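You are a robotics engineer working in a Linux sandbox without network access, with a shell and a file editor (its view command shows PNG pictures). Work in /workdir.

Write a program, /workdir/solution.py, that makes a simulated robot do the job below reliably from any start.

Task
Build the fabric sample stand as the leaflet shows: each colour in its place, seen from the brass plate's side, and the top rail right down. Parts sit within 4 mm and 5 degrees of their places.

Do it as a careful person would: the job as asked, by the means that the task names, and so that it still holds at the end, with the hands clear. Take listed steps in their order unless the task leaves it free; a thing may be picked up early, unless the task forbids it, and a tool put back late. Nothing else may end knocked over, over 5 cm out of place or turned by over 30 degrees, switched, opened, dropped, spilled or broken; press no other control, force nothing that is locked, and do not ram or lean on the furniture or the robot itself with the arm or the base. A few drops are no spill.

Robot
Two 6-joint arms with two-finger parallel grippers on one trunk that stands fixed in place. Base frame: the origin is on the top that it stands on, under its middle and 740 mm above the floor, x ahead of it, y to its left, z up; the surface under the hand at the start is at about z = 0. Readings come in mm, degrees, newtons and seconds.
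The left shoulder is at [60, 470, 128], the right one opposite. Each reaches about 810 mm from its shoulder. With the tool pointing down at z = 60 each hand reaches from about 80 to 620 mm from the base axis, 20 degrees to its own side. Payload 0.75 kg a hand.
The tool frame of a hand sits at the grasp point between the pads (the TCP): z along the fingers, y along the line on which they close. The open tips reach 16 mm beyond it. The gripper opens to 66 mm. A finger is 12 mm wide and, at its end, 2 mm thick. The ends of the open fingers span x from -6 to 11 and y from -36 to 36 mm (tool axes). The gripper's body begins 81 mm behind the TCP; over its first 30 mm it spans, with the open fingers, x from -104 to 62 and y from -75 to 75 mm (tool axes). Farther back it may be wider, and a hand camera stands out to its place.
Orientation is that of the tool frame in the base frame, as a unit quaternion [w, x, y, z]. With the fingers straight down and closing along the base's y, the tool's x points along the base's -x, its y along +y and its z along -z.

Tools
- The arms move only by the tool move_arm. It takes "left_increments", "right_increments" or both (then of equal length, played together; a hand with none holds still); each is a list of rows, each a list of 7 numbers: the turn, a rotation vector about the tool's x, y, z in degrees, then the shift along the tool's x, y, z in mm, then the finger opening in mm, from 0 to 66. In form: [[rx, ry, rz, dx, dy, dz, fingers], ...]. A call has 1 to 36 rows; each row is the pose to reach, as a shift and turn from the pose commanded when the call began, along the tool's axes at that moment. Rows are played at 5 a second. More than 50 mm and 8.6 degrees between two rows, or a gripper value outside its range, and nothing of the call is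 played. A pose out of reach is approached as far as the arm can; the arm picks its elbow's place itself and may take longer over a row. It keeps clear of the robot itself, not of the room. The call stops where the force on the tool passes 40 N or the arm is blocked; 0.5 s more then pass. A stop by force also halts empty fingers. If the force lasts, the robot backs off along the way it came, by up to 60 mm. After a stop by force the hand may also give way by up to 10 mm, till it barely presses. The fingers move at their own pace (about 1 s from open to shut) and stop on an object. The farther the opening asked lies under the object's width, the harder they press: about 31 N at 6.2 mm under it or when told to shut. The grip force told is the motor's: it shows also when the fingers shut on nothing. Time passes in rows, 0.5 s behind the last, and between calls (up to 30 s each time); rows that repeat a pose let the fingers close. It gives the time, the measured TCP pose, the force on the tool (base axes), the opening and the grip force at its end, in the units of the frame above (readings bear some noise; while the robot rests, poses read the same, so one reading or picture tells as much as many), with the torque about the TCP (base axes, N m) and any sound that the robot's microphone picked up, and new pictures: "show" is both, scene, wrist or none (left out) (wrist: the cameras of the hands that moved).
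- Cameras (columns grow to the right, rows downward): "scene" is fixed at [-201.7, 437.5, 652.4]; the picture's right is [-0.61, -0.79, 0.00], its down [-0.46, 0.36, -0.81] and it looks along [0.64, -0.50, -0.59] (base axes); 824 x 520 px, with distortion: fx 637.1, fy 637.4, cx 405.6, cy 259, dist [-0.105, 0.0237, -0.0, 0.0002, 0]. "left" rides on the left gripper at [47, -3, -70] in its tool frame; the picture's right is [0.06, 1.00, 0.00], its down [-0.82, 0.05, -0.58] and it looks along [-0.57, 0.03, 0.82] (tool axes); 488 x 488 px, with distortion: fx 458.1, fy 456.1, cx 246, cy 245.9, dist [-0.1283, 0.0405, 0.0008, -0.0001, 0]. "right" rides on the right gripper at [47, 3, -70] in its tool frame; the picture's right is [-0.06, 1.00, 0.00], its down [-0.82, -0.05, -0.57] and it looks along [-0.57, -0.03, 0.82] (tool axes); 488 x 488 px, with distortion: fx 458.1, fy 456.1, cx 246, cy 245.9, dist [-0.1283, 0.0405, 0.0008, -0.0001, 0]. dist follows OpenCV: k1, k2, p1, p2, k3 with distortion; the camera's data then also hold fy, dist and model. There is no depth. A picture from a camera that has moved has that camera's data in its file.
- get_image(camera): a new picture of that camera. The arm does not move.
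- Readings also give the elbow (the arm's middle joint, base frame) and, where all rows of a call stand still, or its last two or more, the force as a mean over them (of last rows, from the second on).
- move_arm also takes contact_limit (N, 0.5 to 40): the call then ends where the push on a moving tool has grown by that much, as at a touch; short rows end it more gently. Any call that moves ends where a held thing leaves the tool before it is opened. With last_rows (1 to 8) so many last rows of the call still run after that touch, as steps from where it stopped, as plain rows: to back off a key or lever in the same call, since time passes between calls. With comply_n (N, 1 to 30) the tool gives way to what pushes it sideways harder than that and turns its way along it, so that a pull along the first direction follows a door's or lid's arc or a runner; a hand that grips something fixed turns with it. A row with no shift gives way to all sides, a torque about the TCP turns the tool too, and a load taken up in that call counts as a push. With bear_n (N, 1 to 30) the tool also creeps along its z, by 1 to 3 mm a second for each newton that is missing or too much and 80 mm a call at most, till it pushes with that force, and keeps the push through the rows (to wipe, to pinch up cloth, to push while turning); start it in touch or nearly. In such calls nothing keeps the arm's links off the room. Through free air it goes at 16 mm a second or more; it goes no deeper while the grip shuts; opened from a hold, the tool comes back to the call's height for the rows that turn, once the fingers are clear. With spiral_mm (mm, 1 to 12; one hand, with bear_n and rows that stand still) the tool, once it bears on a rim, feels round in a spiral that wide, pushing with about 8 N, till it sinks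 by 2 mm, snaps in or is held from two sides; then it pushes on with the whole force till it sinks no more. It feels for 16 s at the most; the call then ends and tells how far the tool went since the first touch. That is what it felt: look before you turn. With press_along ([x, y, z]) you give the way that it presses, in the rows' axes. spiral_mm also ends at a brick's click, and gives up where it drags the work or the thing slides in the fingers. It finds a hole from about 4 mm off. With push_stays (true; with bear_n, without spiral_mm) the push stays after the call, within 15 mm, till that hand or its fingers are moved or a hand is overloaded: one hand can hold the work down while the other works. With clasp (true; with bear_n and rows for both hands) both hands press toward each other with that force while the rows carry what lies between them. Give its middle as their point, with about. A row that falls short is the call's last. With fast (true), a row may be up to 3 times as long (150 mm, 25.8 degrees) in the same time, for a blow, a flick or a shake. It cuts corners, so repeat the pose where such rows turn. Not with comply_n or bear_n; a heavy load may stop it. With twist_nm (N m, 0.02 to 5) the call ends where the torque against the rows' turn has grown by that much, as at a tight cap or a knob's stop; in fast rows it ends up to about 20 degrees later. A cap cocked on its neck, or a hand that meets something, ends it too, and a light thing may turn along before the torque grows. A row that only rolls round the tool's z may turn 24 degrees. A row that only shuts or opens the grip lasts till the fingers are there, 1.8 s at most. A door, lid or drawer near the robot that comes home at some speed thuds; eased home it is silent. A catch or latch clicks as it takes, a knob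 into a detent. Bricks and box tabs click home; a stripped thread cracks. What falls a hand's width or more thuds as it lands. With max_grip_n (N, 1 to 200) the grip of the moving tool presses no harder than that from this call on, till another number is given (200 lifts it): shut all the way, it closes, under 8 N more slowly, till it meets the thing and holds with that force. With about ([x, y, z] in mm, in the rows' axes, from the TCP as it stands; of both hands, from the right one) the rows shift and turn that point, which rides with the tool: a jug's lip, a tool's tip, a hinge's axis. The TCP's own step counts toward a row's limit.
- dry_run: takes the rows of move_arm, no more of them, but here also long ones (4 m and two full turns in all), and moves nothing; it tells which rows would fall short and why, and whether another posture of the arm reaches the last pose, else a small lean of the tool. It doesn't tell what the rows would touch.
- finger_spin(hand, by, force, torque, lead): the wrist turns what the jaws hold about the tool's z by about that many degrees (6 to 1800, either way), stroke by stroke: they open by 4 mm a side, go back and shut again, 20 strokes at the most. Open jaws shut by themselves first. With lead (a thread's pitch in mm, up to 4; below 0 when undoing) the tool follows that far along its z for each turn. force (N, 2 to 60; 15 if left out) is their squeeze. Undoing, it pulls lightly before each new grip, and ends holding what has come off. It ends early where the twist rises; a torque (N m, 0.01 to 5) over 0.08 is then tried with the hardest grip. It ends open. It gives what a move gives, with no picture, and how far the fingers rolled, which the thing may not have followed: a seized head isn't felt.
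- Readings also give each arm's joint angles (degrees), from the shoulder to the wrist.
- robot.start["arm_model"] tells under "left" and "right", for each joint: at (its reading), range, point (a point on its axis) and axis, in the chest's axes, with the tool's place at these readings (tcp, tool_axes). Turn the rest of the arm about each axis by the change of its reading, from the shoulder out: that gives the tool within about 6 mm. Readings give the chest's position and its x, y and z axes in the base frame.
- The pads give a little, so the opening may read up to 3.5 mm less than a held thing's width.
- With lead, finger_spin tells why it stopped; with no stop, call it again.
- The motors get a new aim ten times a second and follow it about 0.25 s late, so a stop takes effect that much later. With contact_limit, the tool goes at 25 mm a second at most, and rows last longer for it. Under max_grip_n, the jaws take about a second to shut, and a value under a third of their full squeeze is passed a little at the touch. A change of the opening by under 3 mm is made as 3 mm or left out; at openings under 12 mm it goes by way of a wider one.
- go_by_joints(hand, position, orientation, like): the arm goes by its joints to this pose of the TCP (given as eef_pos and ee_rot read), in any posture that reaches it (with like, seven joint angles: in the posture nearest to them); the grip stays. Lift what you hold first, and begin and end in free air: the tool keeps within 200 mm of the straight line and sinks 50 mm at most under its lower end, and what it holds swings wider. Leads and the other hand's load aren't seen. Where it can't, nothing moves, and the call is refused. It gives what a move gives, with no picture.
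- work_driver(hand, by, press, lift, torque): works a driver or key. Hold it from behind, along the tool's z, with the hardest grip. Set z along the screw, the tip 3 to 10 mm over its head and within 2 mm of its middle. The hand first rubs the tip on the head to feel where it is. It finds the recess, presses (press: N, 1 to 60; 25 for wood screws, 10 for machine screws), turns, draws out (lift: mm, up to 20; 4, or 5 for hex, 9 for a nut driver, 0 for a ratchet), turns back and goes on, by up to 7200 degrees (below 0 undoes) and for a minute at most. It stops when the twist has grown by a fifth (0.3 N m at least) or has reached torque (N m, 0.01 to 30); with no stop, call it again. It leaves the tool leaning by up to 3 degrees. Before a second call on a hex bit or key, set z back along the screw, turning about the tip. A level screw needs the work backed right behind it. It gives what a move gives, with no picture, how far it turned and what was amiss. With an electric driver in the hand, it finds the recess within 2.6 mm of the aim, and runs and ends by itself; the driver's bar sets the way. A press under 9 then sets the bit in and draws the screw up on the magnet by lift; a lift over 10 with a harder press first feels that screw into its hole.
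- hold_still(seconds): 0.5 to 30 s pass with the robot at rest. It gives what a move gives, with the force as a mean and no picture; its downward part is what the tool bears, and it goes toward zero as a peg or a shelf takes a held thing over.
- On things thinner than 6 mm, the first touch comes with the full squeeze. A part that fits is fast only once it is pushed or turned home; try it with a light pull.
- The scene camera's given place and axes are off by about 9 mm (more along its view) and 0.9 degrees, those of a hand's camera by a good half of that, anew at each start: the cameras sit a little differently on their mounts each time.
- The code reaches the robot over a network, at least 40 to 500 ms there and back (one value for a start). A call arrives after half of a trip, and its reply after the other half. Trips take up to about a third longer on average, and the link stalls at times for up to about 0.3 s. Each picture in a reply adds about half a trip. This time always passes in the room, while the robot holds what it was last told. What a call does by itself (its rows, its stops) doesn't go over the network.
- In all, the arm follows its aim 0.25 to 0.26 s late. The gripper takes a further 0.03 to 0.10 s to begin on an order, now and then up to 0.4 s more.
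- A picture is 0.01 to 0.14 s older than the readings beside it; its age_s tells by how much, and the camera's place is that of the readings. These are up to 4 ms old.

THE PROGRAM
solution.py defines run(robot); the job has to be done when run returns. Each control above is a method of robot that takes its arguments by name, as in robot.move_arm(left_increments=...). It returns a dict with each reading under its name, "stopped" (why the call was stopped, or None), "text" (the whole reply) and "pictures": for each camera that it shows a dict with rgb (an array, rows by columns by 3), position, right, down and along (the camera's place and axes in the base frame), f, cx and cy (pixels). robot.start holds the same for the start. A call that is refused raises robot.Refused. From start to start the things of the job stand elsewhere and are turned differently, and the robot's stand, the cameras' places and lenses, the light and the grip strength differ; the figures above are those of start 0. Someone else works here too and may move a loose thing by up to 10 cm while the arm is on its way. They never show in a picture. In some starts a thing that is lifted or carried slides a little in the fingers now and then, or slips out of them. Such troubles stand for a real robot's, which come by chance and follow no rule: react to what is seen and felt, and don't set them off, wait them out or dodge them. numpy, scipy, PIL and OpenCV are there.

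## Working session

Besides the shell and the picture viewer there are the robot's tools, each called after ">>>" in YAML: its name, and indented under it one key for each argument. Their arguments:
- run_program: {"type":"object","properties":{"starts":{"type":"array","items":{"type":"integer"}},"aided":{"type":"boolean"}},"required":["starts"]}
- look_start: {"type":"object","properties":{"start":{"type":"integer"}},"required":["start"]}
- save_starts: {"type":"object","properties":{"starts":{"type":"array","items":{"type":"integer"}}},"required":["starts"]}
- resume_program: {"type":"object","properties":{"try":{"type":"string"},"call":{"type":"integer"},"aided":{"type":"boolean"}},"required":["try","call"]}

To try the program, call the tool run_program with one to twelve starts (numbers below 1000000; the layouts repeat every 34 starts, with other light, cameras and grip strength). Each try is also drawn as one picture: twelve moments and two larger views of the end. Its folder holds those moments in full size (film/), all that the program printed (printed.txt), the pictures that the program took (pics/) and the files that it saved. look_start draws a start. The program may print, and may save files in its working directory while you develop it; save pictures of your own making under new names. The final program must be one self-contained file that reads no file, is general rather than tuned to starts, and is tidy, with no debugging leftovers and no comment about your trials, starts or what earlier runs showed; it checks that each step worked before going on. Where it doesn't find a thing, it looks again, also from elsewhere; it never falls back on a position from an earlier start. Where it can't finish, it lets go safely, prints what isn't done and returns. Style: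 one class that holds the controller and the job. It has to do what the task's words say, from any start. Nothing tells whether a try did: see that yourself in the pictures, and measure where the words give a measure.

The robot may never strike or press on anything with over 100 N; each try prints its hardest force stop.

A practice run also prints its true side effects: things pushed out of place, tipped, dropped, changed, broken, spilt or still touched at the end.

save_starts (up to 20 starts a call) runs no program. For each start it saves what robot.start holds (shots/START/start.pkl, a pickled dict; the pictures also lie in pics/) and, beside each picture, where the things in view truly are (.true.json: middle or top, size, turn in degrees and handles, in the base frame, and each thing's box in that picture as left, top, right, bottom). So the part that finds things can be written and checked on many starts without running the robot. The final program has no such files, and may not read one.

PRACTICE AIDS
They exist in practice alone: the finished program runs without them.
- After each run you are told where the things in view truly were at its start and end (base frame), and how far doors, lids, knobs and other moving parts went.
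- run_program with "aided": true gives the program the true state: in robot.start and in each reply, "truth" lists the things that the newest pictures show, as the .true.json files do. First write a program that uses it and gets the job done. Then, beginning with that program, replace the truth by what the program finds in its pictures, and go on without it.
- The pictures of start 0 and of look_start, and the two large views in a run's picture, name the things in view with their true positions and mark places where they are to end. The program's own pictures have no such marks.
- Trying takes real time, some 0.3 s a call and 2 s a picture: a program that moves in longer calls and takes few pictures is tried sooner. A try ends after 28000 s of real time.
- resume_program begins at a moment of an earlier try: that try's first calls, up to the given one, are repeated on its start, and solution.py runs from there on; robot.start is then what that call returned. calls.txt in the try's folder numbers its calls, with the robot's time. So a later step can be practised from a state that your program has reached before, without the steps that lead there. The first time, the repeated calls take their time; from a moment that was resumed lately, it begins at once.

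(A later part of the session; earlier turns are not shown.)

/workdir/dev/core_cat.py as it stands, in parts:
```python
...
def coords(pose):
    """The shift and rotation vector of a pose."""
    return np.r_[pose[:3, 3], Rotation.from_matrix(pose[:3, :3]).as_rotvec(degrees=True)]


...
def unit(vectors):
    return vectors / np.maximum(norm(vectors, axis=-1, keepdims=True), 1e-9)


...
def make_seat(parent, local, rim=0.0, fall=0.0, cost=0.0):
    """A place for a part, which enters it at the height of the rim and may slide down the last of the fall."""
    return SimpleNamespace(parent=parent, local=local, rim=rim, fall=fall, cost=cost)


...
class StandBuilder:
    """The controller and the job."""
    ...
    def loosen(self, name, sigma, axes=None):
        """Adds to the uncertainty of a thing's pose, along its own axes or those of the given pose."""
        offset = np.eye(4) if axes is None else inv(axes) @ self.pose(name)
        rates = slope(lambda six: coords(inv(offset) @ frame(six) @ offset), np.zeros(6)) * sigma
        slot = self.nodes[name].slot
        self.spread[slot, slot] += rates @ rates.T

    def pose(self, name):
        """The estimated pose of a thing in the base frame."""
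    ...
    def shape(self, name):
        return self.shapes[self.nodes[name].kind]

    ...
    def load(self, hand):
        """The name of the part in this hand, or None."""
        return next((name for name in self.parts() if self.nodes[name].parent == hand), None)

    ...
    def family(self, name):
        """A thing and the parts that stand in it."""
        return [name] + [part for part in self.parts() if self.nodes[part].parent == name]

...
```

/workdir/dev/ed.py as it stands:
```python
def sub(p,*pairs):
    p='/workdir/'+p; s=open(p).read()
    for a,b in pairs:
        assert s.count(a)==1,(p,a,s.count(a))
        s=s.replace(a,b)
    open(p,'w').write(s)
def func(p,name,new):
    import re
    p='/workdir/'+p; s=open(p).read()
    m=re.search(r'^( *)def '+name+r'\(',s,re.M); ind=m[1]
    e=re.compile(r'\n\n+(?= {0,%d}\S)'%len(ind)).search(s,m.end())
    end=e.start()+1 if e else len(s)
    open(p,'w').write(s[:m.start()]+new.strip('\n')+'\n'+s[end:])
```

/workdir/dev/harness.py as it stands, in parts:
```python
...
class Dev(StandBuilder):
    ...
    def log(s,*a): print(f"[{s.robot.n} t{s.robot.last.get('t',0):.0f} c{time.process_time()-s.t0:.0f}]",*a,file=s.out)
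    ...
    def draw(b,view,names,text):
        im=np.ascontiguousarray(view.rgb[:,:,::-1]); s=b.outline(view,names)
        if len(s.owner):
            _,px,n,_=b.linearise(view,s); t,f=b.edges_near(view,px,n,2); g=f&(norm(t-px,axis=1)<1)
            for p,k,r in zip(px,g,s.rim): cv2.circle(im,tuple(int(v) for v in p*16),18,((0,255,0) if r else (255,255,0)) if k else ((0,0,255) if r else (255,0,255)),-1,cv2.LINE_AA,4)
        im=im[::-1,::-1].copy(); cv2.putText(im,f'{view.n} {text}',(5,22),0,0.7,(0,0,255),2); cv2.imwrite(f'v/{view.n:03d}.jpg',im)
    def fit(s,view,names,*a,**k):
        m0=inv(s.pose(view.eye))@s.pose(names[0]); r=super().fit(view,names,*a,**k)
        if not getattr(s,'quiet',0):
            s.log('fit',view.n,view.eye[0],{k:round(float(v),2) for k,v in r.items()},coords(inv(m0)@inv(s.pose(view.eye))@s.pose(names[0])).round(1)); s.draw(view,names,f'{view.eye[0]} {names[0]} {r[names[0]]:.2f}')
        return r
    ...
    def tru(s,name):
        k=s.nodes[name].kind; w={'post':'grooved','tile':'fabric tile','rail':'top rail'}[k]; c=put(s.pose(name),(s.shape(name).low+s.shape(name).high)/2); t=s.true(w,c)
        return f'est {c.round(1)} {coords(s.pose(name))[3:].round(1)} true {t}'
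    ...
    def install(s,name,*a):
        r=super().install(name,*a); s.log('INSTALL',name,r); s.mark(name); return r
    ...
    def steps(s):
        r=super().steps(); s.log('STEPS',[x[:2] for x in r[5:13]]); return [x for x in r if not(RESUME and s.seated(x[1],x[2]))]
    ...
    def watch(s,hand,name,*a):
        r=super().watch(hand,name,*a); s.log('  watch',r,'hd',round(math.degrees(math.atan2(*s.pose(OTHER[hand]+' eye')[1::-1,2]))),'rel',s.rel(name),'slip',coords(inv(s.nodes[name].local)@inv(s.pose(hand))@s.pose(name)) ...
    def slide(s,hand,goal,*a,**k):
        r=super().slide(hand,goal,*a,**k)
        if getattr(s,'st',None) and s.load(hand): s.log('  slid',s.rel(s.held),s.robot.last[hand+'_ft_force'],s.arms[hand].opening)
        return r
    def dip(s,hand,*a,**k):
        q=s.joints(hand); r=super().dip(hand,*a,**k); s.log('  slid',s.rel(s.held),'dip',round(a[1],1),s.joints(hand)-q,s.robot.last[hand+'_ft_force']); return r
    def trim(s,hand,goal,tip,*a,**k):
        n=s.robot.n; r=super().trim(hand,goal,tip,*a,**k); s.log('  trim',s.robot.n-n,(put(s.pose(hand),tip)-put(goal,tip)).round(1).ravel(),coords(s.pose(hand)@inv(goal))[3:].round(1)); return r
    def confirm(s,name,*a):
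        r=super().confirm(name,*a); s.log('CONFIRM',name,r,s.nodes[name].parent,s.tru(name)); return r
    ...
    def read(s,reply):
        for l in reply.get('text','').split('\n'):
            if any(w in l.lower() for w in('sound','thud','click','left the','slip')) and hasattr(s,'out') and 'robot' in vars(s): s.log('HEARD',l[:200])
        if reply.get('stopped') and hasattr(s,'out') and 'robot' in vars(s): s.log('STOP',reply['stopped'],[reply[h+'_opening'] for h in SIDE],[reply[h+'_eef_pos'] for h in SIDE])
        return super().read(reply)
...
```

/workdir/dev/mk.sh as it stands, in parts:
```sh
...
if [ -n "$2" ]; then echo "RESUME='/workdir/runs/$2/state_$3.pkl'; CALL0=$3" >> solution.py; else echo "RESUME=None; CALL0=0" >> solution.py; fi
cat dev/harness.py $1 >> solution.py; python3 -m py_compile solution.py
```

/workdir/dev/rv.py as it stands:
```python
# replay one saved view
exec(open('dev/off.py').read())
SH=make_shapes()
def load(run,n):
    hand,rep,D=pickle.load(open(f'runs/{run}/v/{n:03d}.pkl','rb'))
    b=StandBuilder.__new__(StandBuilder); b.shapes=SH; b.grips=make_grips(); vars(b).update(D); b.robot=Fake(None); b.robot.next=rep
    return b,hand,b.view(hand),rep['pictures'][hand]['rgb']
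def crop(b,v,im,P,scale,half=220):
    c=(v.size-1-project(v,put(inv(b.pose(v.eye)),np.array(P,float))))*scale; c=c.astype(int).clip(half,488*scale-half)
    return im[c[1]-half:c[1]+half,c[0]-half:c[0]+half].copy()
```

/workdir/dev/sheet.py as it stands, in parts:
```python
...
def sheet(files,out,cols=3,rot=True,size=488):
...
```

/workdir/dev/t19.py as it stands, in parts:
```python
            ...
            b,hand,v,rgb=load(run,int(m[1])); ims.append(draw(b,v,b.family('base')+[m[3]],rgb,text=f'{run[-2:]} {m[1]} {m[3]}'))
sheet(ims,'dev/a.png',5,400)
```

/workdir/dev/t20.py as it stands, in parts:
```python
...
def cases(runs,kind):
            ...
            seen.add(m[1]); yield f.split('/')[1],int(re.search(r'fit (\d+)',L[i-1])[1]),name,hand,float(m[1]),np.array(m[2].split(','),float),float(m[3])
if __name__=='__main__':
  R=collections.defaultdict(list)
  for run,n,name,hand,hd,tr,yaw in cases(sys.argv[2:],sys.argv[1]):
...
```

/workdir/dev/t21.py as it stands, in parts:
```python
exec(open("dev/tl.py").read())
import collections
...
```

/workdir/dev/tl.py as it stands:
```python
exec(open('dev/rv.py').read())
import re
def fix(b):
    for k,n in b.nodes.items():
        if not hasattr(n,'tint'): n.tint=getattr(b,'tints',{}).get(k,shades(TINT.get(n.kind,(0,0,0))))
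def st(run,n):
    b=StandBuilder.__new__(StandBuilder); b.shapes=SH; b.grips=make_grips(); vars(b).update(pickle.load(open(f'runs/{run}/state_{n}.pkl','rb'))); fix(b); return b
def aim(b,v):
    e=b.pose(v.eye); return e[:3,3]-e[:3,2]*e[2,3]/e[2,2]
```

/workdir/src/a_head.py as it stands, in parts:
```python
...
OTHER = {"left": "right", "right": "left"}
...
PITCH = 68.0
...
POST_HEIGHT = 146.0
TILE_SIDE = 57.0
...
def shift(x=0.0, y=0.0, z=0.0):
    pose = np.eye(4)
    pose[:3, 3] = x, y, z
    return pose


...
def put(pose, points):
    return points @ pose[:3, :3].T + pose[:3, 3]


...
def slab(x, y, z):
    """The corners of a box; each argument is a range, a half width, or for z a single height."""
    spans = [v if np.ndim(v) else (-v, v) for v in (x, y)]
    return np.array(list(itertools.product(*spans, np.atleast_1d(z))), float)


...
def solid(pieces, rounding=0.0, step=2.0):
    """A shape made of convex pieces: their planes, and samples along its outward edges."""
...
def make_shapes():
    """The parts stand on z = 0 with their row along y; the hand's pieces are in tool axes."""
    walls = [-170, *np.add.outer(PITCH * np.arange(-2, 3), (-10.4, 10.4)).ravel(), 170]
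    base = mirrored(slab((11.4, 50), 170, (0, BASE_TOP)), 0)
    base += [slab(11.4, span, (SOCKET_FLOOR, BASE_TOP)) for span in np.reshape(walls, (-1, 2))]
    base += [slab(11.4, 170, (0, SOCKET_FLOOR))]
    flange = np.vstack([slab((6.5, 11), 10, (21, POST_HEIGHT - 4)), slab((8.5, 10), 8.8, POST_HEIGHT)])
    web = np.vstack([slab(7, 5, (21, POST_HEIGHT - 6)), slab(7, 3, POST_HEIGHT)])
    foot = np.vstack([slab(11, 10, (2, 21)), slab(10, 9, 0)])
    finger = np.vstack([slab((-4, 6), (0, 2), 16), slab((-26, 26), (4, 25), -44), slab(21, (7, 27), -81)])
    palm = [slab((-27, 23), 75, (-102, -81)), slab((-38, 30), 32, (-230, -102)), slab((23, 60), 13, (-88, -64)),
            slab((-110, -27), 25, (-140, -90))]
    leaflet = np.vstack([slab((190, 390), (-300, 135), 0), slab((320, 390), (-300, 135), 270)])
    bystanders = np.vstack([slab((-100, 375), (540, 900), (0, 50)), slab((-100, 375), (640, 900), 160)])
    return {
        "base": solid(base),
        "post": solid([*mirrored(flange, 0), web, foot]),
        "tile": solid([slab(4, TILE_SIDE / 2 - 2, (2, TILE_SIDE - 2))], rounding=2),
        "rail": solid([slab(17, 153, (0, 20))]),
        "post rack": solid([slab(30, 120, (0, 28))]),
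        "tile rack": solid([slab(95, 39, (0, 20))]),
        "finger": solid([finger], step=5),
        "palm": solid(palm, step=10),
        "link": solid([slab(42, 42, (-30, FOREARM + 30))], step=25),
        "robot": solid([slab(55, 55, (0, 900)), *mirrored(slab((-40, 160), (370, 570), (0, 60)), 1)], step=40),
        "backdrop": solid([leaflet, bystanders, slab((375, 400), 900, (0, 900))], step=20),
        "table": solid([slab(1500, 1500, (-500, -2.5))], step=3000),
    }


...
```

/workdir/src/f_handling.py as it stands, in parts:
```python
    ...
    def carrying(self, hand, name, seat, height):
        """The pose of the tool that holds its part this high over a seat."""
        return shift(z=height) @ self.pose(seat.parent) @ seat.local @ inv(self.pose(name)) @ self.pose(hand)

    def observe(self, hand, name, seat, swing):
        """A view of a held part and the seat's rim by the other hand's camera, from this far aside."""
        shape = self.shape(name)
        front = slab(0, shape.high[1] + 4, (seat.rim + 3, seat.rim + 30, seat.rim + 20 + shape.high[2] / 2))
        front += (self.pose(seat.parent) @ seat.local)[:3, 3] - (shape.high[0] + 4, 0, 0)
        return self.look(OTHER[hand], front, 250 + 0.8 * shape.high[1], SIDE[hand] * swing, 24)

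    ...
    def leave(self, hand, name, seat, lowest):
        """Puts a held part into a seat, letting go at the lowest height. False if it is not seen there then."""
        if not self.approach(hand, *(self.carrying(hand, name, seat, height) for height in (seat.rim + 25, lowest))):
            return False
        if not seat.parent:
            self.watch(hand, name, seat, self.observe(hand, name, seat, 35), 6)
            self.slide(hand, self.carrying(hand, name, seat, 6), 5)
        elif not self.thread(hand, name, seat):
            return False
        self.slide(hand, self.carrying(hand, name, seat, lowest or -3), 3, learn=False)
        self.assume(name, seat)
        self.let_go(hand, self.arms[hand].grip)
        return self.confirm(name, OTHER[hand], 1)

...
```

```bash
cd /workdir && python3 - <<'E'
exec(open('dev/ed.py').read())
sub('src/a_head.py',('"tile": solid([slab(4, TILE_SIDE / 2 - 2, (2, TILE_SIDE - 2))], rounding=2),','"tile": solid([slab(3.2, TILE_SIDE / 2 - 2.8, (2.8, TILE_SIDE - 2.8))], rounding=2.8),'))
func('src/f_handling.py','thread','''
    def splay(self, hand, name, seat):
        """How far a held tile forces the tops of two posts apart, as it does when it runs beside a groove."""
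        view, kept = self.observe(hand, name, seat, 10), (self.state.copy(), self.spread.copy())
        if view is None:
            return 0.0
        posts = [part for part in self.family("base") if self.nodes[part].kind == "post"]
        self.loosen(OTHER[hand] + " posture", (1, 1, 1, 0.15, 0.15, 0.15))
        self.fit(view, ["base"])
        for post in posts:
            self.loosen(post, (0, 0, 0, 1.5, 0.5, 0))
            self.fit(view, [post])
        tops = [put(inv(self.pose("base")) @ self.pose(post), np.array([0, 0, POST_HEIGHT])) for post in posts]
        self.state, self.spread = kept
        return np.diff(np.sort(tops, 0)[:, 1]).max() - PITCH

    def thread(self, hand, name, seat, lowest):
        """Brings a held part down into its seat, once the other hand has seen it lined up from two sides."""
        def tool(height):
            return self.carrying(hand, name, seat, height)

        def over_rim():
            return self.pose(hand)[2, 3] - tool(seat.rim)[2, 3]

        def lined_up():
            ends = np.outer((-0.9, 0.9), (0, self.shape(name).high[1], 0))
            tips = put(inv(self.pose(hand)) @ self.pose(name), ends)
            return self.trim(hand, shift(*aside) @ tool(seat.rim - 1), tips, 0.6, above=6)

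        def enters(depth, least):
            return self.dip(hand, self.pose(name)[:3, 3], over_rim() + depth) and over_rim() < -least

        for first, second, *aside in ATTEMPTS:
            self.loosen(hand + " posture", (1.5, 1.5, 1.5, 0.3, 0.3, 0.3))
            if not self.watch(hand, name, seat, self.observe(hand, name, seat, first), 6):
                continue
            self.fit(self.view(hand), [name], 0.6)
            if self.slide(hand, tool(seat.rim + 6), 5) and over_rim() < 14:
                lined_up()
                if self.watch(hand, name, seat, self.view(OTHER[hand]), 0.5) and over_rim() < 12:
                    self.loosen(hand + " posture", (0, 0, 3, 0, 0, 0), self.pose(OTHER[hand] + " eye"))
                    self.watch(hand, name, seat, self.observe(hand, name, seat, second), 0)
                    if not lined_up() and self.watch(hand, name, seat, self.view(OTHER[hand]), 0.2):
                        lined_up()
                    if (enters(7, 1) or enters(11, 2)) and enters(14, 6):
                        self.slide(hand, shift(*aside) @ tool(lowest or -3), 3, learn=False)
                        if not seat.fall or self.splay(hand, name, seat) < 4.5:
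                            return True
            self.slide(hand, tool(seat.rim + 20), 4, learn=False)
            self.loosen(name, (0, 0.5, 0, 1.5, 0, 1.5), self.pose(hand))
        return False
''')
sub('src/f_handling.py',('''            self.slide(hand, self.carrying(hand, name, seat, 6), 5)
        elif not self.thread(hand, name, seat):
            return False
        self.slide(hand, self.carrying(hand, name, seat, lowest or -3), 3, learn=False)
''','''            self.slide(hand, self.carrying(hand, name, seat, 6), 5)
            self.slide(hand, self.carrying(hand, name, seat, -3), 3, learn=False)
        elif not self.thread(hand, name, seat, lowest):
            return False
'''))
sub('dev/harness.py',("    def confirm(s,name,*a):","""    def splay(s,hand,name,seat):
        s.quiet=1; r=super().splay(hand,name,seat); s.quiet=0
        T=[t for t in s.robot.last.get('truth',[]) if 'grooved' in t['name']]; s.log('  SPLAY',s.nv,round(r,1),[(t['centre'][0],t['centre'][1]) for t in T],s.tru(name)); return r
    def confirm(s,name,*a):"""))
E
cat > dev/s9.py <<'E'
def script(b):
    global ATTEMPTS
    A=ATTEMPTS; k=0
    for step in b.steps()[:6]:
        x=(-2.5,2.5,-3.2,3.2,-2,2)[k]; k+=1
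        ATTEMPTS=((10,58,x,0),)+A; b.log('ASIDE',x)
        if not b.install(*step[1:]): break
E
grep MARK runs/024_start28/out.txt; dev/mk.sh dev/s9.py 024_start28 203
```

```text
[50 t166 c28] MARK survey
[86 t263 c33] MARK post 4
[119 t348 c37] MARK post 3
[149 t419 c42] MARK post 2
[174 t480 c47] MARK post 1
[203 t547 c53] MARK post 0
[237 t647 c62] MARK mishap
[302 t904 c151] MARK right tile 1
```

>>> resume_program:
  try: "024_start28"
  call: 203
  aided: true

```text
start 28: the program ran to its end; ended at 1193 s after 239 calls; force stops 0; side effects: none; picture: runs/025_start28/film.png
truly, at the start (base frame, mm): grooved post middle [475.0, 321.0, 81.0], turned -74.0 degrees; grooved post middle [488.0, 275.0, 81.0], turned -74.0 degrees; grooved post middle [502.0, 229.0, 81.0], turned -74.0 degrees; grooved post middle [515.0, 183.0, 81.0], turned -74.0 degrees; grooved post middle [529.0, 137.0, 81.0], turned -74.0 degrees; fabric tile middle [277.0, -304.0, 34.0], turned -82.0 degrees; fabric tile middle [272.0, 238.0, 34.0], turned -100.0 degrees; fabric tile middle [178.0, 255.0, 34.0], turned -100.0 degrees; fabric tile middle [372.0, -291.0, 34.0], turned -82.0 degrees; fabric tile middle [319.0, 230.0, 34.0], turned -100.0 degrees; fabric tile middle [325.0, -298.0, 34.0], turned -82.0 degrees; fabric tile middle [229.0, -310.0, 34.0], turned -82.0 degrees; fabric tile middle [225.0, 247.0, 34.0], turned -100.0 degrees; top rail middle [446.0, -263.0, 10.0], turned -94.0 degrees; tile holder middle [301.0, -301.0, 10.0], turned -82.0 degrees; tile holder middle [249.0, 242.0, 10.0], turned -100.0 degrees
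truly, at the end (base frame, mm): grooved post middle [335.0, -186.0, 85.0], turned -90.0 degrees; grooved post middle [335.0, -118.0, 85.0], turned -90.0 degrees; grooved post middle [335.0, -50.0, 85.0], turned -90.0 degrees; grooved post middle [335.0, 18.0, 85.0], turned -90.0 degrees; grooved post middle [335.0, 86.0, 85.0], turned -90.0 degrees; fabric tile middle [335.0, 52.0, 62.0], turned -90.0 degrees; fabric tile middle [335.0, -16.0, 62.0], turned -90.0 degrees; fabric tile middle [335.0, -84.0, 62.0], turned -91.0 degrees; fabric tile middle [335.0, -153.0, 62.0], turned -90.0 degrees; fabric tile middle [335.0, 52.0, 119.0], turned -89.0 degrees; fabric tile middle [335.0, -16.0, 119.0], turned -90.0 degrees; fabric tile middle [229.0, -311.0, 34.0], turned -82.0 degrees; fabric tile middle [225.0, 247.0, 34.0], turned -100.0 degrees; top rail middle [446.0, -263.0, 10.0], turned -94.0 degrees; sample stand base middle [335.0, -50.0, 17.0], turned -90.0 degrees; tile holder middle [249.0, 242.0, 10.0], turned -100.0 degrees
```

```bash
cd /workdir && grep -E "ASIDE|SPLAY|slid|watch|LEAVE" runs/025_start28/out.txt | cut -c1-250 | sed -E 's/slip \[[^]]*\] //'
```

```text
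[203 t547 c0] ASIDE -2.5
[216 t594 c4]   watch True hd -19 rel [  0.8  -2.1 142.4   1.5  -0.3   0. ] est [335.1  51.6 205. ] [ 1.5 -0.3 -0.2] true ([336.0, 52.0, 204.0], -90.0, 1)
[218 t598 c4]   slid [ -0.3   0.5 127.4  -0.1   0.4  -0.3] [-10.8, -17.5, -5.7] 10.8
[225 t606 c4]   watch True hd -19 rel [ -3.6  -0.1 130.1  -0.6   0.4   0.2] est [331.1  54.5 192.7] [-0.6  0.4  0. ] true ([332.0, 55.0, 192.0], -89.0, 1)
[227 t614 c5]   watch True hd -58 rel [ -0.8  -0.7 128.8  -0.5   0.5   0.1] est [334.   53.9 191.4] [-0.5  0.5 -0.1] true ([332.0, 55.0, 192.0], -89.0, 1)
[234 t623 c6]   watch True hd -58 rel [ -1.1   0.2 132.8   0.1  -0.2   0.1] est [333.3  54.5 195.3] [ 0.1 -0.1 -0.1] true ([331.0, 56.0, 196.0], -89.0, 0)
[241 t636 c6]   slid [ -3.3   1.  123.9  -0.7   0.6   0.3] dip 13.0 [ 0.01  0.81 -0.23  0.26 -0.09 -0.14] [-6.0, -10.6, 2.0]
[242 t638 c6]   slid [ -3.3   3.1 123.6  -0.3   0.8   0.3] dip 10.8 [-0.04  0.26 -0.21  0.49 -0.2  -0.16] [-8.4, -14.1, 1.3]
[243 t641 c6]   slid [  0.6   0.6 144.2   0.1  -0.2   0.1] [-2.1, -3.1, -9.7] 10.8
[245 t648 c7]   watch True hd -26 rel [  1.4   3.4 149.    0.2  -0.8   0.1] est [335.5  57.7 211.6] [ 0.2 -0.7 -0.2] true ([334.0, 56.0, 212.0], -89.0, 0)
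[247 t652 c7]   slid [  0.9   1.4 129.3   0.5   0.1   0.1] [14.1, 23.3, 6.3] 10.8
[252 t658 c8]   watch True hd -26 rel [ -0.2   0.1 129.8   0.1  -0.    0.2] est [334.3  54.4 192.4] [ 0.1  0.  -0. ] true ([332.0, 53.0, 192.0], -90.0, 0)
[254 t665 c8]   watch True hd -57 rel [ -2.7   1.4 132.1   0.2   0.1   0.3] est [331.7  55.7 194.7] [0.1 0.1 0.1] true ([333.0, 53.0, 194.0], -90.0, 0)
[259 t672 c8]   watch True hd -56 rel [ -0.8  -0.4 130.6  -0.    0.1   0.4] est [333.7  54.  193.2] [-0.   0.1  0.2] true ([335.0, 51.0, 192.0], -90.0, 0)
[266 t684 c9]   slid [ -1.7   2.7 119.8  -1.1   0.6   0.2] dip 15.1 [ 0.16  1.28 -0.16 -0.07  0.06  0.07] [-2.5, -5.9, 0.7]
[267 t686 c9]   slid [ -2.4   3.5 111.   -1.9   1.1   0.3] dip 9.7 [ 0.11  0.95 -0.21 -0.05  0.19  0.07] [-13.0, -20.3, -7.3]
[268 t690 c9]   slid [ 0.1  1.4 78.7  0.1 -0.1  0.2] [14.1, 21.1, 2.6] 10.8
[270 t700 c12]   SPLAY 12 0.2 [(335.0, -186.0), (335.0, -118.0), (335.0, -50.0), (335.0, 18.0), (335.0, 86.0)] est [334.5  54.8 142.3] [ 0.3 -0.1 -0.2] true ([335.0, 52.0, 141.0], -90.0, 0)
[274 t709 c13] LEAVE right tile 1 True [ 0.   0.1  0.3  0.   0.1 -0.1] est [334.4  54.4  62.9] [ 0.   0.1 -0.3] true ([335.0, 52.0, 62.0], -90.0, 0)
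[274 t709 c13] ASIDE 2.5
[286 t755 c17]   watch True hd 21 rel [  0.5  -1.4 144.8   0.2   0.4  -0.3] est [334.9 -15.1 207.5] [ 0.2  0.4 -0.5] true ([335.0, -17.0, 207.0], -90.0, 1)
[288 t759 c17]   slid [  0.   -0.2 128.7   0.3   0.2  -0.2] [11.1, -13.4, 3.3] 10.8
[295 t770 c17]   watch True hd 21 rel [  2.6   0.3 127.5  -0.4  -0.3  -0.2] est [336.6 -13.2 190.1] [-0.4 -0.3 -0.4] true ([336.0, -15.0, 190.0], -90.0, 1)
[297 t776 c18]   watch True hd 54 rel [  1.2   0.5 126.3  -0.3  -0.1  -0.4] est [335.3 -13.1 188.9] [-0.3 -0.1 -0.6] true ([336.0, -15.0, 188.0], -90.0, 0)
[299 t779 c18]   watch True hd 54 rel [  2.6   0.4 129.1  -0.6  -0.3  -0.1] est [336.6 -13.  191.8] [-0.7 -0.3 -0.3] true ([337.0, -15.0, 191.0], -90.0, 1)
[300 t782 c18]   slid [  3.1  -0.4 119.    0.1   0.2   0. ] dip 12.1 [ 0.03  0.99  0.13 -0.03 -0.24  0.05] [-3.9, 5.2, 0.6]
[301 t784 c18]   slid [  3.3  -0.3 109.5   1.1   0.7   0.1] dip 9.0 [ 0.04  1.01 -0.12 -0.21  0.18  0.17] [-6.5, 8.5, -2.5]
[302 t788 c18]   slid [ 3.  -1.4 78.2 -0.5 -0.3  0.2] [12.6, -15.6, 4.0] 10.8
[304 t796 c22]   SPLAY 20 0.9 [(335.0, -186.0), (335.0, -118.0), (336.0, -50.0), (336.0, 18.0), (335.0, 86.0)] est [336.3 -14.4 140.9] [-0.6 -0.4  0. ] true ([337.0, -16.0, 140.0], -90.0, 1)
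[308 t808 c25] LEAVE left tile 2 True [ 0.1 -0.   0.2  0.1 -0.  -0.1] est [334.2 -13.8  62.8] [ 0.1  0.  -0.3] true ([335.0, -17.0, 62.0], -90.0, 0)
[308 t808 c25] ASIDE -3.2
[320 t853 c29]   watch True hd 25 rel [ -1.3  -0.  143.7   0.4   0.1  -0.6] est [332.6 -81.9 206.3] [ 0.4  0.1 -0.8] true ([332.0, -84.0, 206.0], -90.0, 1)
[322 t857 c29]   slid [ -1.9  -0.9 129.1   0.1   0.2  -0.5] [15.0, -23.7, 5.1] 10.8
[324 t859 c29]   watch True hd 26 rel [ -3.2   1.  128.    0.3   0.5  -0.4] est [330.9 -80.9 190.6] [ 0.3  0.5 -0.6] true ([330.0, -83.0, 191.0], -90.0, 1)
[326 t866 c30]   watch True hd 58 rel [ -5.8   0.9 130.    0.3   0.4  -0.6] est [328.3 -81.  192.6] [ 0.3  0.4 -0.8] true ([329.0, -83.0, 192.0], -90.0, 1)
[330 t872 c30]   watch True hd 58 rel [ -3.7   0.1 129.9   0.2   0.2  -0.2] est [330.3 -81.7 192.6] [ 0.2  0.2 -0.5] true ([332.0, -83.0, 192.0], -90.0, 0)
[331 t875 c30]   slid [ -3.3  -0.4 113.9   1.4   0.9  -0.3] dip 12.9 [ 0.    1.43  0.12 -0.   -0.08 -0.05] [-6.4, 9.8, -1.3]
[332 t877 c30]   slid [ -3.3  -0.8 109.4   1.7   1.2  -0.2] dip 4.0 [ 0.01  0.45 -0.03  0.04 -0.01  0.04] [-4.1, 6.3, 0.8]
[333 t881 c30]   slid [-2.6 -0.3 77.9 -0.1 -0.3 -0. ] [14.1, -20.5, 1.4] 10.8
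[335 t890 c34]   SPLAY 28 3.0 [(335.0, -186.0), (333.0, -118.0), (333.0, -50.0), (335.0, 18.0), (335.0, 86.0)] est [330.4 -81.6 142. ] [-0.2 -0.4 -0.2] true ([332.0, -83.0, 141.0], -90.0, 0)
[339 t899 c34] LEAVE left tile 0 True [-0.1  0.1  0.1 -0.   0.1 -0. ] est [333.8 -81.7  62.7] [-0.   0.1 -0.2] true ([335.0, -84.0, 62.0], -89.0, 0)
[339 t899 c34] ASIDE 3.2
[352 t943 c38]   watch True hd -35 rel [  1.4  -0.7 148.3  -0.1  -0.6   0.5] est [ 334.9 -150.2  210.9] [-0.1 -0.6  0.2] true ([335.0, -152.0, 210.0], -90.0, 0)
[354 t946 c38]   slid [  0.6  -0.2 130.4   0.1   0.1   0.1] [2.2, 2.9, 7.9] 10.8
[356 t948 c38]   watch True hd -35 rel [  3.2  -1.  128.8  -0.1  -0.3  -0. ] est [ 337.  -150.5  191.4] [-0.1 -0.3 -0.2] true ([337.0, -152.0, 191.0], -90.0, 0)
[358 t953 c38]   watch True hd -58 rel [  2.6  -1.1 127.6  -0.2  -0.1   0.1] est [ 336.4 -150.6  190.1] [-0.2 -0.1 -0.1] true ([337.0, -152.0, 190.0], -90.0, 0)
[362 t958 c39]   watch True hd -58 rel [  2.6   0.1 129.1   0.3  -0.3  -0.1] est [ 336.3 -149.6  191.7] [ 0.3 -0.3 -0.3] true ([337.0, -152.0, 191.0], -90.0, 0)
[363 t961 c39]   slid [  3.2   0.7 117.1  -0.8   0.8  -0.1] dip 12.1 [-0.02  1.62  0.01  0.03 -0.01  0.  ] [-4.4, -4.0, 0.5]
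[364 t963 c39]   slid [  3.3   1.7 112.3  -1.2   1.2  -0. ] dip 7.1 [ 0.08  0.62  0.05  0.02 -0.19 -0.02] [3.6, 2.6, 6.6]
[365 t968 c39]   slid [ 3.3  0.7 57.9  0.3  0.2 -0.2] [3.0, 2.2, 6.7] 10.8
[367 t973 c40]   SPLAY 36 0.2 [(336.0, -186.0), (336.0, -118.0), (335.0, -50.0), (335.0, 18.0), (335.0, 86.0)] est [ 336.7 -149.7  118.9] [ 0.1  0.4 -0.4] true ([337.0, -151.0, 118.0], -90.0, 1)
[371 t987 c43] LEAVE right tile 3 True [-0.2 -0.  -0.2 -0.  -0.  -0.1] est [ 333.7 -149.6   62.4] [-0.  -0.  -0.3] true ([335.0, -153.0, 62.0], -90.0, 0)
[371 t987 c43] ASIDE -2
[385 t1030 c47]   watch True hd 38 rel [ 1.  -1.3 91.2 -0.5  0.1 -0.6] est [335.6  53.5 210.6] [-0.5  0.1 -0.8] true ([336.0, 51.0, 210.0], -90.0, 0)
[387 t1033 c47]   slid [ 1.2 -0.2 73.3 -0.   0.  -0. ] [12.3, -13.7, 4.1] 10.8
[391 t1039 c47]   watch True hd 38 rel [-1.8  0.7 72.4  0.1  0.3 -0. ] est [332.9  55.2 191.8] [ 0.1  0.3 -0.2] true ([333.0, 53.0, 191.0], -90.0, 0)
[393 t1044 c48]   watch True hd 58 rel [-2.1  1.4 71.5  0.2  0.3  0. ] est [332.6  55.8 191. ] [ 0.2  0.3 -0.2] true ([333.0, 53.0, 191.0], -90.0, 0)
[395 t1047 c48]   watch True hd 58 rel [-2.4 -0.1 72.5 -0.1  0.  -0.1] est [332.1  54.4 191.9] [-0.1  0.  -0.2] true ([332.0, 52.0, 192.0], -90.0, 0)
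[396 t1050 c48]   slid [-2.4 -0.6 59.   1.3  0.9 -0.1] dip 12.5 [ 0.06  1.5   0.07 -0.05  0.02  0.01] [-8.7, 11.8, -5.0]
[397 t1052 c48]   slid [-3.1 -0.6 51.   2.3  1.7 -0.2] dip 6.0 [ 0.04  1.18 -0.41  0.06  0.57 -0.03] [-12.4, 17.3, -8.1]
[398 t1057 c48]   slid [-2.3 -0.4  4.9 -0.   0.   0.1] [13.5, -18.0, 3.8] 10.8
[400 t1066 c51]   SPLAY 44 0.9 [(335.0, -186.0), (335.0, -118.0), (335.0, -50.0), (333.0, 18.0), (333.0, 86.0)] est [331.9  54.8 125.3] [-0.1 -0.1 -0.2] true ([332.0, 53.0, 125.0], -90.0, 0)
[405 t1083 c54] LEAVE left tile 3 True [-0.1  0.   0.4  0.   0.3 -0. ] est [334.6  54.5 119.8] [-0.   0.3 -0.2] true ([335.0, 52.0, 119.0], -90.0, 0)
[405 t1083 c54] ASIDE 2
[417 t1129 c58]   watch True hd -27 rel [-0.7 -0.7 91.4  0.1  0.1  0.4] est [333.7 -14.2 210.9] [0.1 0.1 0.2] true ([335.0, -17.0, 210.0], -89.0, 0)
[419 t1133 c58]   slid [-0.5  0.1 75.8  0.2  0.   0.1] [13.5, 20.0, 8.3] 10.8
[423 t1139 c59]   watch True hd -27 rel [ 0.8 -1.3 70.9 -0.4  0.1  0.1] est [335.3 -14.7 190.4] [-0.4  0.1 -0.1] true ([337.0, -17.0, 189.0], -90.0, 0)
[425 t1145 c59]   watch True hd -58 rel [ 1.1 -1.8 69.1 -0.6  0.3 -0. ] est [335.6 -15.  188.5] [-0.7  0.3 -0.2] true ([336.0, -17.0, 188.0], -90.0, 1)
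[432 t1155 c59]   watch True hd -58 rel [ 0.8 -0.7 71.8 -0.1  0.2 -0.1] est [335.3 -14.2 191.2] [-0.1  0.2 -0.3] true ([336.0, -17.0, 191.0], -90.0, 0)
[434 t1160 c59]   slid [ 3.5  1.1 62.9 -0.5  0.3 -0.2] dip 12.2 [-0.05  1.01  0.01 -0.01 -0.23 -0.01] [-2.9, -3.6, 2.1]
[435 t1162 c59]   slid [ 4.2  2.  56.7 -0.8  0.6 -0.2] dip 9.9 [-0.02  0.67  0.05  0.03 -0.25 -0.04] [1.9, 3.8, 7.9]
[436 t1166 c59]   slid [ 2.3 -0.3 13.7 -0.  -0.3  0. ] [13.6, 19.3, 2.7] 10.8
[438 t1178 c64]   SPLAY 52 1.0 [(335.0, -186.0), (335.0, -118.0), (336.0, -50.0), (335.0, 18.0), (335.0, 86.0)] est [335.6 -14.3 134.2] [ 0.1 -0.3 -0.1] true ([336.0, -17.0, 134.0], -89.0, 0)
[442 t1193 c67] LEAVE right tile 2 True [-0.1 -0.1 -0.  -0.1  0.   0.2] est [334.3 -13.6 119.5] [-0.1  0.  -0. ] true ([335.0, -16.0, 119.0], -90.0, 0)
```

```bash
cd /workdir && cat > dev/t22.py <<'E'
exec(open("dev/tl.py").read())
ims=[]
for run,n,name in (('024_start28',60,'right tile 1'),('025_start28',4,'right tile 1'),('025_start28',6,'right tile 1')):
    b,h,v,rgb=load(run,n); fix(b)
    b.loosen(h+' posture',(1,1,1,.15,.15,.15)); print(b.fit(v,b.family('base'))); b.loosen(name,(.5,.5,.5,.1,.1,.1)); print(b.fit(v,[name]),coords(inv(b.pose('base'))@b.pose(name)))
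    for p in b.family('base')[1:]: print(p,coords(inv(b.pose('base'))@b.pose(p)))
    im=draw(b,v,b.family('base')+[name],rgb,3); ims.append(crop(b,v,im,put(b.pose(name),np.array([0,0,-30.])),3,330))
    if n==60: ims.append(cv2.resize(draw(b,v,b.family('base')+[name],rgb,2),(660,660)))
sheet(ims,'dev/a.png',2,800)
E
python3 dev/t22.py
```

```text
{'base': np.float64(0.8703703703703703), 'post 0': np.float64(0.7945205479452054), 'post 1': np.float64(0.7230769230769231), 'post 2': np.float64(0.9516129032258065), 'post 3': np.float64(0.9629629629629629), 'post 4': np.float64(0.975609756097561)}
{'right tile 1': np.float64(0.7567567567567568)} [ -1.02 102.4  160.03   0.13   0.1    0.32]
post 0 [  0.02 135.84  12.63   0.02   0.05   0.14]
post 1 [ 0.63 67.76 12.57  0.1  -0.05  0.03]
post 2 [-0.06 -0.3  12.65  0.13 -0.07  0.17]
post 3 [  0.27 -68.02  12.25   0.1   -0.09   0.44]
post 4 [   0.07 -136.77   12.39   -0.09    0.03   -0.18]
{'base': np.float64(0.9038461538461539), 'post 0': np.float64(0.821917808219178), 'post 1': np.float64(0.6666666666666666), 'post 2': np.float64(0.9354838709677419), 'post 3': np.float64(0.9824561403508771), 'post 4': np.float64(0.9545454545454546)}
{'right tile 1': np.float64(0.7567567567567568)} [ -3.53 101.93 164.1   -0.5    0.38   0.24]
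post 0 [ -0.   135.85  12.67   0.03   0.04   0.32]
post 1 [ 0.61 67.75 12.58  0.09 -0.04  0.02]
post 2 [-0.06 -0.3  12.66  0.13 -0.07  0.16]
post 3 [  0.25 -68.03  12.24   0.09  -0.08   0.42]
post 4 [   0.06 -136.77   12.38   -0.09    0.03   -0.18]
{'base': np.float64(0.96), 'post 0': np.float64(1.0), 'post 1': np.float64(0.9508196721311475), 'post 2': np.float64(0.9354838709677419), 'post 3': np.float64(0.9333333333333333), 'post 4': np.float64(0.925)}
{'right tile 1': np.float64(0.7941176470588235)} [ -1.24 102.43 166.64   0.13  -0.13   0.11]
post 0 [  0.15 135.85  12.55   0.02   0.07  -0.04]
post 1 [ 0.52 67.71 12.58  0.07 -0.01  0.  ]
post 2 [-0.08 -0.29 12.63  0.11 -0.04  0.14]
post 3 [  0.19 -68.06  12.27   0.08  -0.06   0.39]
post 4 [   0.1  -136.75   12.4    -0.09    0.02   -0.21]
```

View /workdir/dev/a.png

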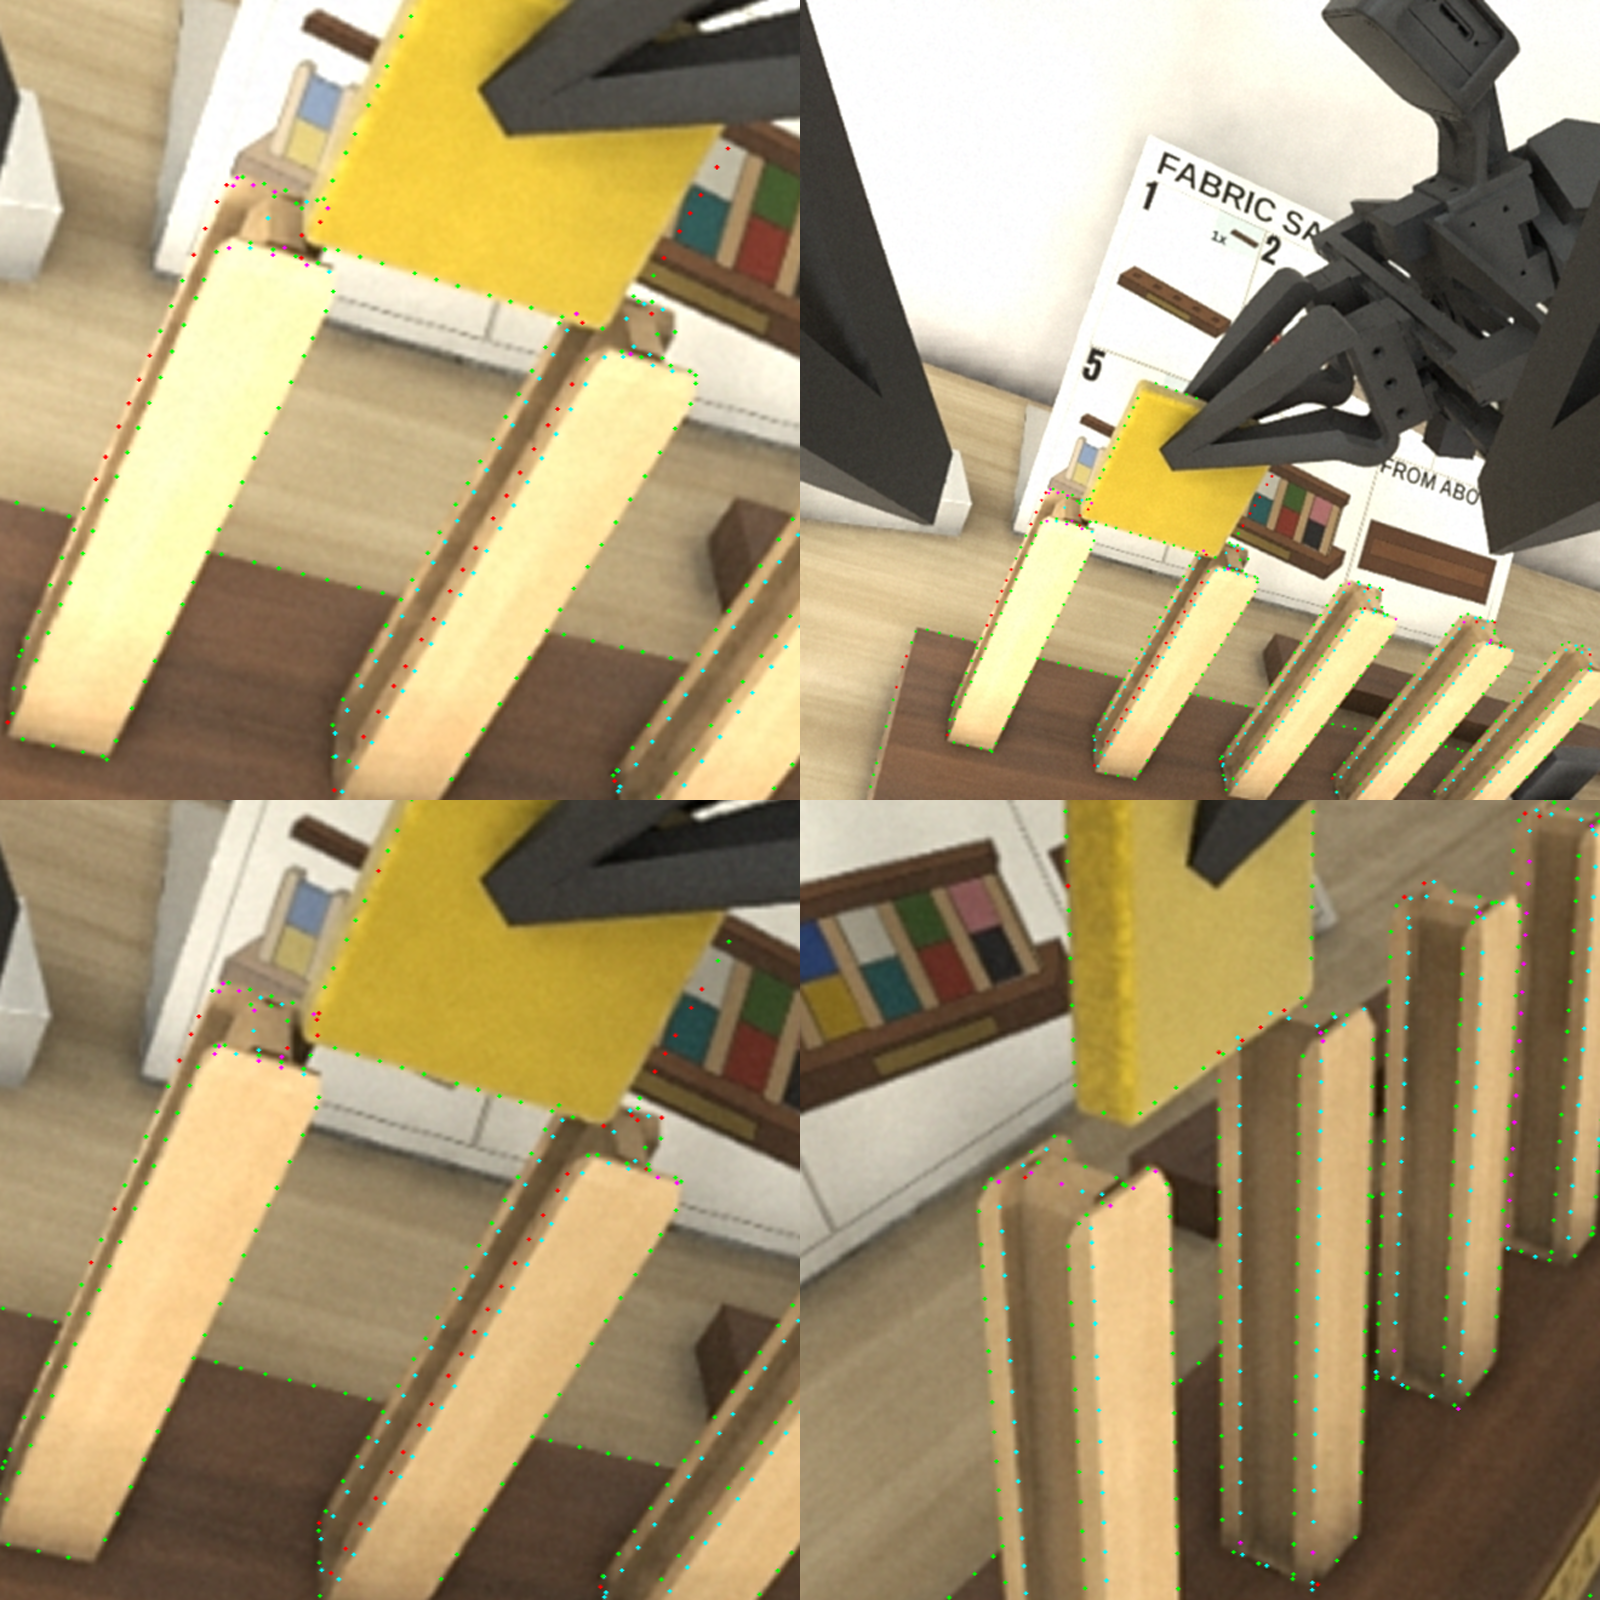

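```bash
cd /workdir && cat > dev/t23.py <<'E'
# benchmark: lateral error of watch() with a wide, randomly displaced prior
exec(open("dev/t20.py").read().split("\nif __name__")[0])
import os,copy
C='dev/bench_%s.pkl'%sys.argv[1]
def prep(kind):
    out=[]
    for run,n,name,hand,hd,tr,yaw in cases(['020','021','022','024','025']+sys.argv[2:],kind): out.append((run,n,name,hand,hd,tr))
    return out
exec(os.environ.get('PATCH',''))
E=[]; rng=np.random.default_rng(1); t0=time.time()
for run,n,name,hand,hd,tr in prep(sys.argv[1]):
    b,h,v,rgb=load(run,n); fix(b); B=b.pose('base'); base=np.array([round((B[0,3]-285)/50)*50+285,round(B[1,3]/50)*50,0])
    c=(b.shape(name).low+b.shape(name).high)/2; seat=make_seat('base',np.eye(4))
    if not b.load(hand): continue
    s0=b.state.copy(),b.spread.copy(); row=[]
    for k in range(4):
        b.state,b.spread=map(np.copy,s0)
        b.loosen(hand+' posture',(1.5,1.5,1.5,.3,.3,.3))
        if k: b.state[b.nodes[hand+' posture'].slot]+=rng.normal(0,1,6)*(2,2,2,.3,.3,.3)
        S=[]; f=StandBuilder.fit
        def fit(*a,**kw): r=f(b,*a,**kw); S.append(r); return r
        b.fit=fit; ok=b.watch(hand,name,seat,v,6)
        eye=b.pose(v.eye); e=put(inv(b.pose('base'))@b.pose(name),c)-(tr-base); d=unit((put(b.pose(name),c)-eye[:3,3])); lat=unit(np.cross((0,0,1),d))
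        row.append((ok,e@lat+.35,e@np.cross(d,lat)-.6,S[-1].get(name,0)))
    E+=row; r=np.array(row,float)
    if (np.abs(r[:,1:3]).max(1)*r[:,0]>1.6).any() or not r[:,0].all(): print(run,n,name,hd,'lat',r[:,1].round(1),'up',r[:,2].round(1),'share',r[:,3].round(2),flush=True)
E=np.array(E,float); ok=E[:,0]>0; bad=ok&(np.abs(E[:,1:3]).max(1)>1.6)
print(len(E),'failed',(~ok).sum(),'bad',bad.sum(),'std',E[ok&~bad,1:3].std(0),'good shares pct',np.percentile(E[ok&~bad,3],[2,5,10,25]),f'{time.time()-t0:.0f}s')
E
export OMP_NUM_THREADS=1 OPENBLAS_NUM_THREADS=1
(python3 dev/t23.py post > dev/o1.txt 2>&1) & python3 dev/t23.py tile; wait; cat dev/o1.txt
```

```text
024_start25 63 right tile 1 -20.0 lat [ 0.2 -1.8 -1.8 -1.8] up [-0.6 -0.2 -0.3 -0.3] share [0.79 0.77 0.77 0.78]
024_start28 58 right tile 1 -19.0 lat [ 0.5 -2.1  0.6  0.6] up [0.6 1.1 0.5 0.6] share [0.97 0.78 0.97 1.  ]
025_start28 2 right tile 1 -19.0 lat [-2.5 -1.1 -2.7 -1.9] up [0.5 0.6 0.4 0.3] share [0.78 0.   0.72 0.72]
400 failed 1 bad 7 std [0.51 0.4 ] good shares pct [0.8  0.84 0.89 0.95] 81s
022_start17 57 post 0 28.0 lat [ 0.1  0.2  0.2 -0. ] up [20.7 20.8 20.1  0.8] share [0.91 0.94 0.93 0.99]
024_start23 30 post 3 12.0 lat [0.3 0.3 0.3 0.3] up [0.9 1.2 1.  1.7] share [0.94 0.95 0.88 0.95]
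024_start24 24 post 4 10.0 lat [0.1 0.1 0.1 0.1] up [1.1 1.  2.  1.2] share [0.97 0.97 0.93 0.94]
024_start24 41 post 2 58.0 lat [-0.4 -0.4 -0.4 -0.5] up [ 0.7  0.3 -3.5  0.9] share [1.   1.   0.97 1.  ]
024_start25 30 post 3 10.0 lat [0.6 0.6 0.7 0.6] up [0.4 0.2 1.8 1.3] share [0.96 0.95 0.92 0.92]
024_start25 44 post 1 25.0 lat [-0.3 -0.3 -0.3 -0.3] up [1.1 1.8 1.  1.4] share [0.92 0.97 0.93 0.95]
024_start25 56 post 0 12.0 lat [-0.4 -0.4 -0.3 -0.3] up [2.3 2.4 2.3 2.4] share [0.89 0.9  0.9  0.94]
024_start28 23 post 4 10.0 lat [0.2 0.1 0.1 0.3] up [1.1 0.2 0.4 1.6] share [0.99 0.99 0.99 0.97]
396 failed 0 bad 13 std [0.45 0.39] good shares pct [0.89 0.91 0.93 0.95] 118s
```

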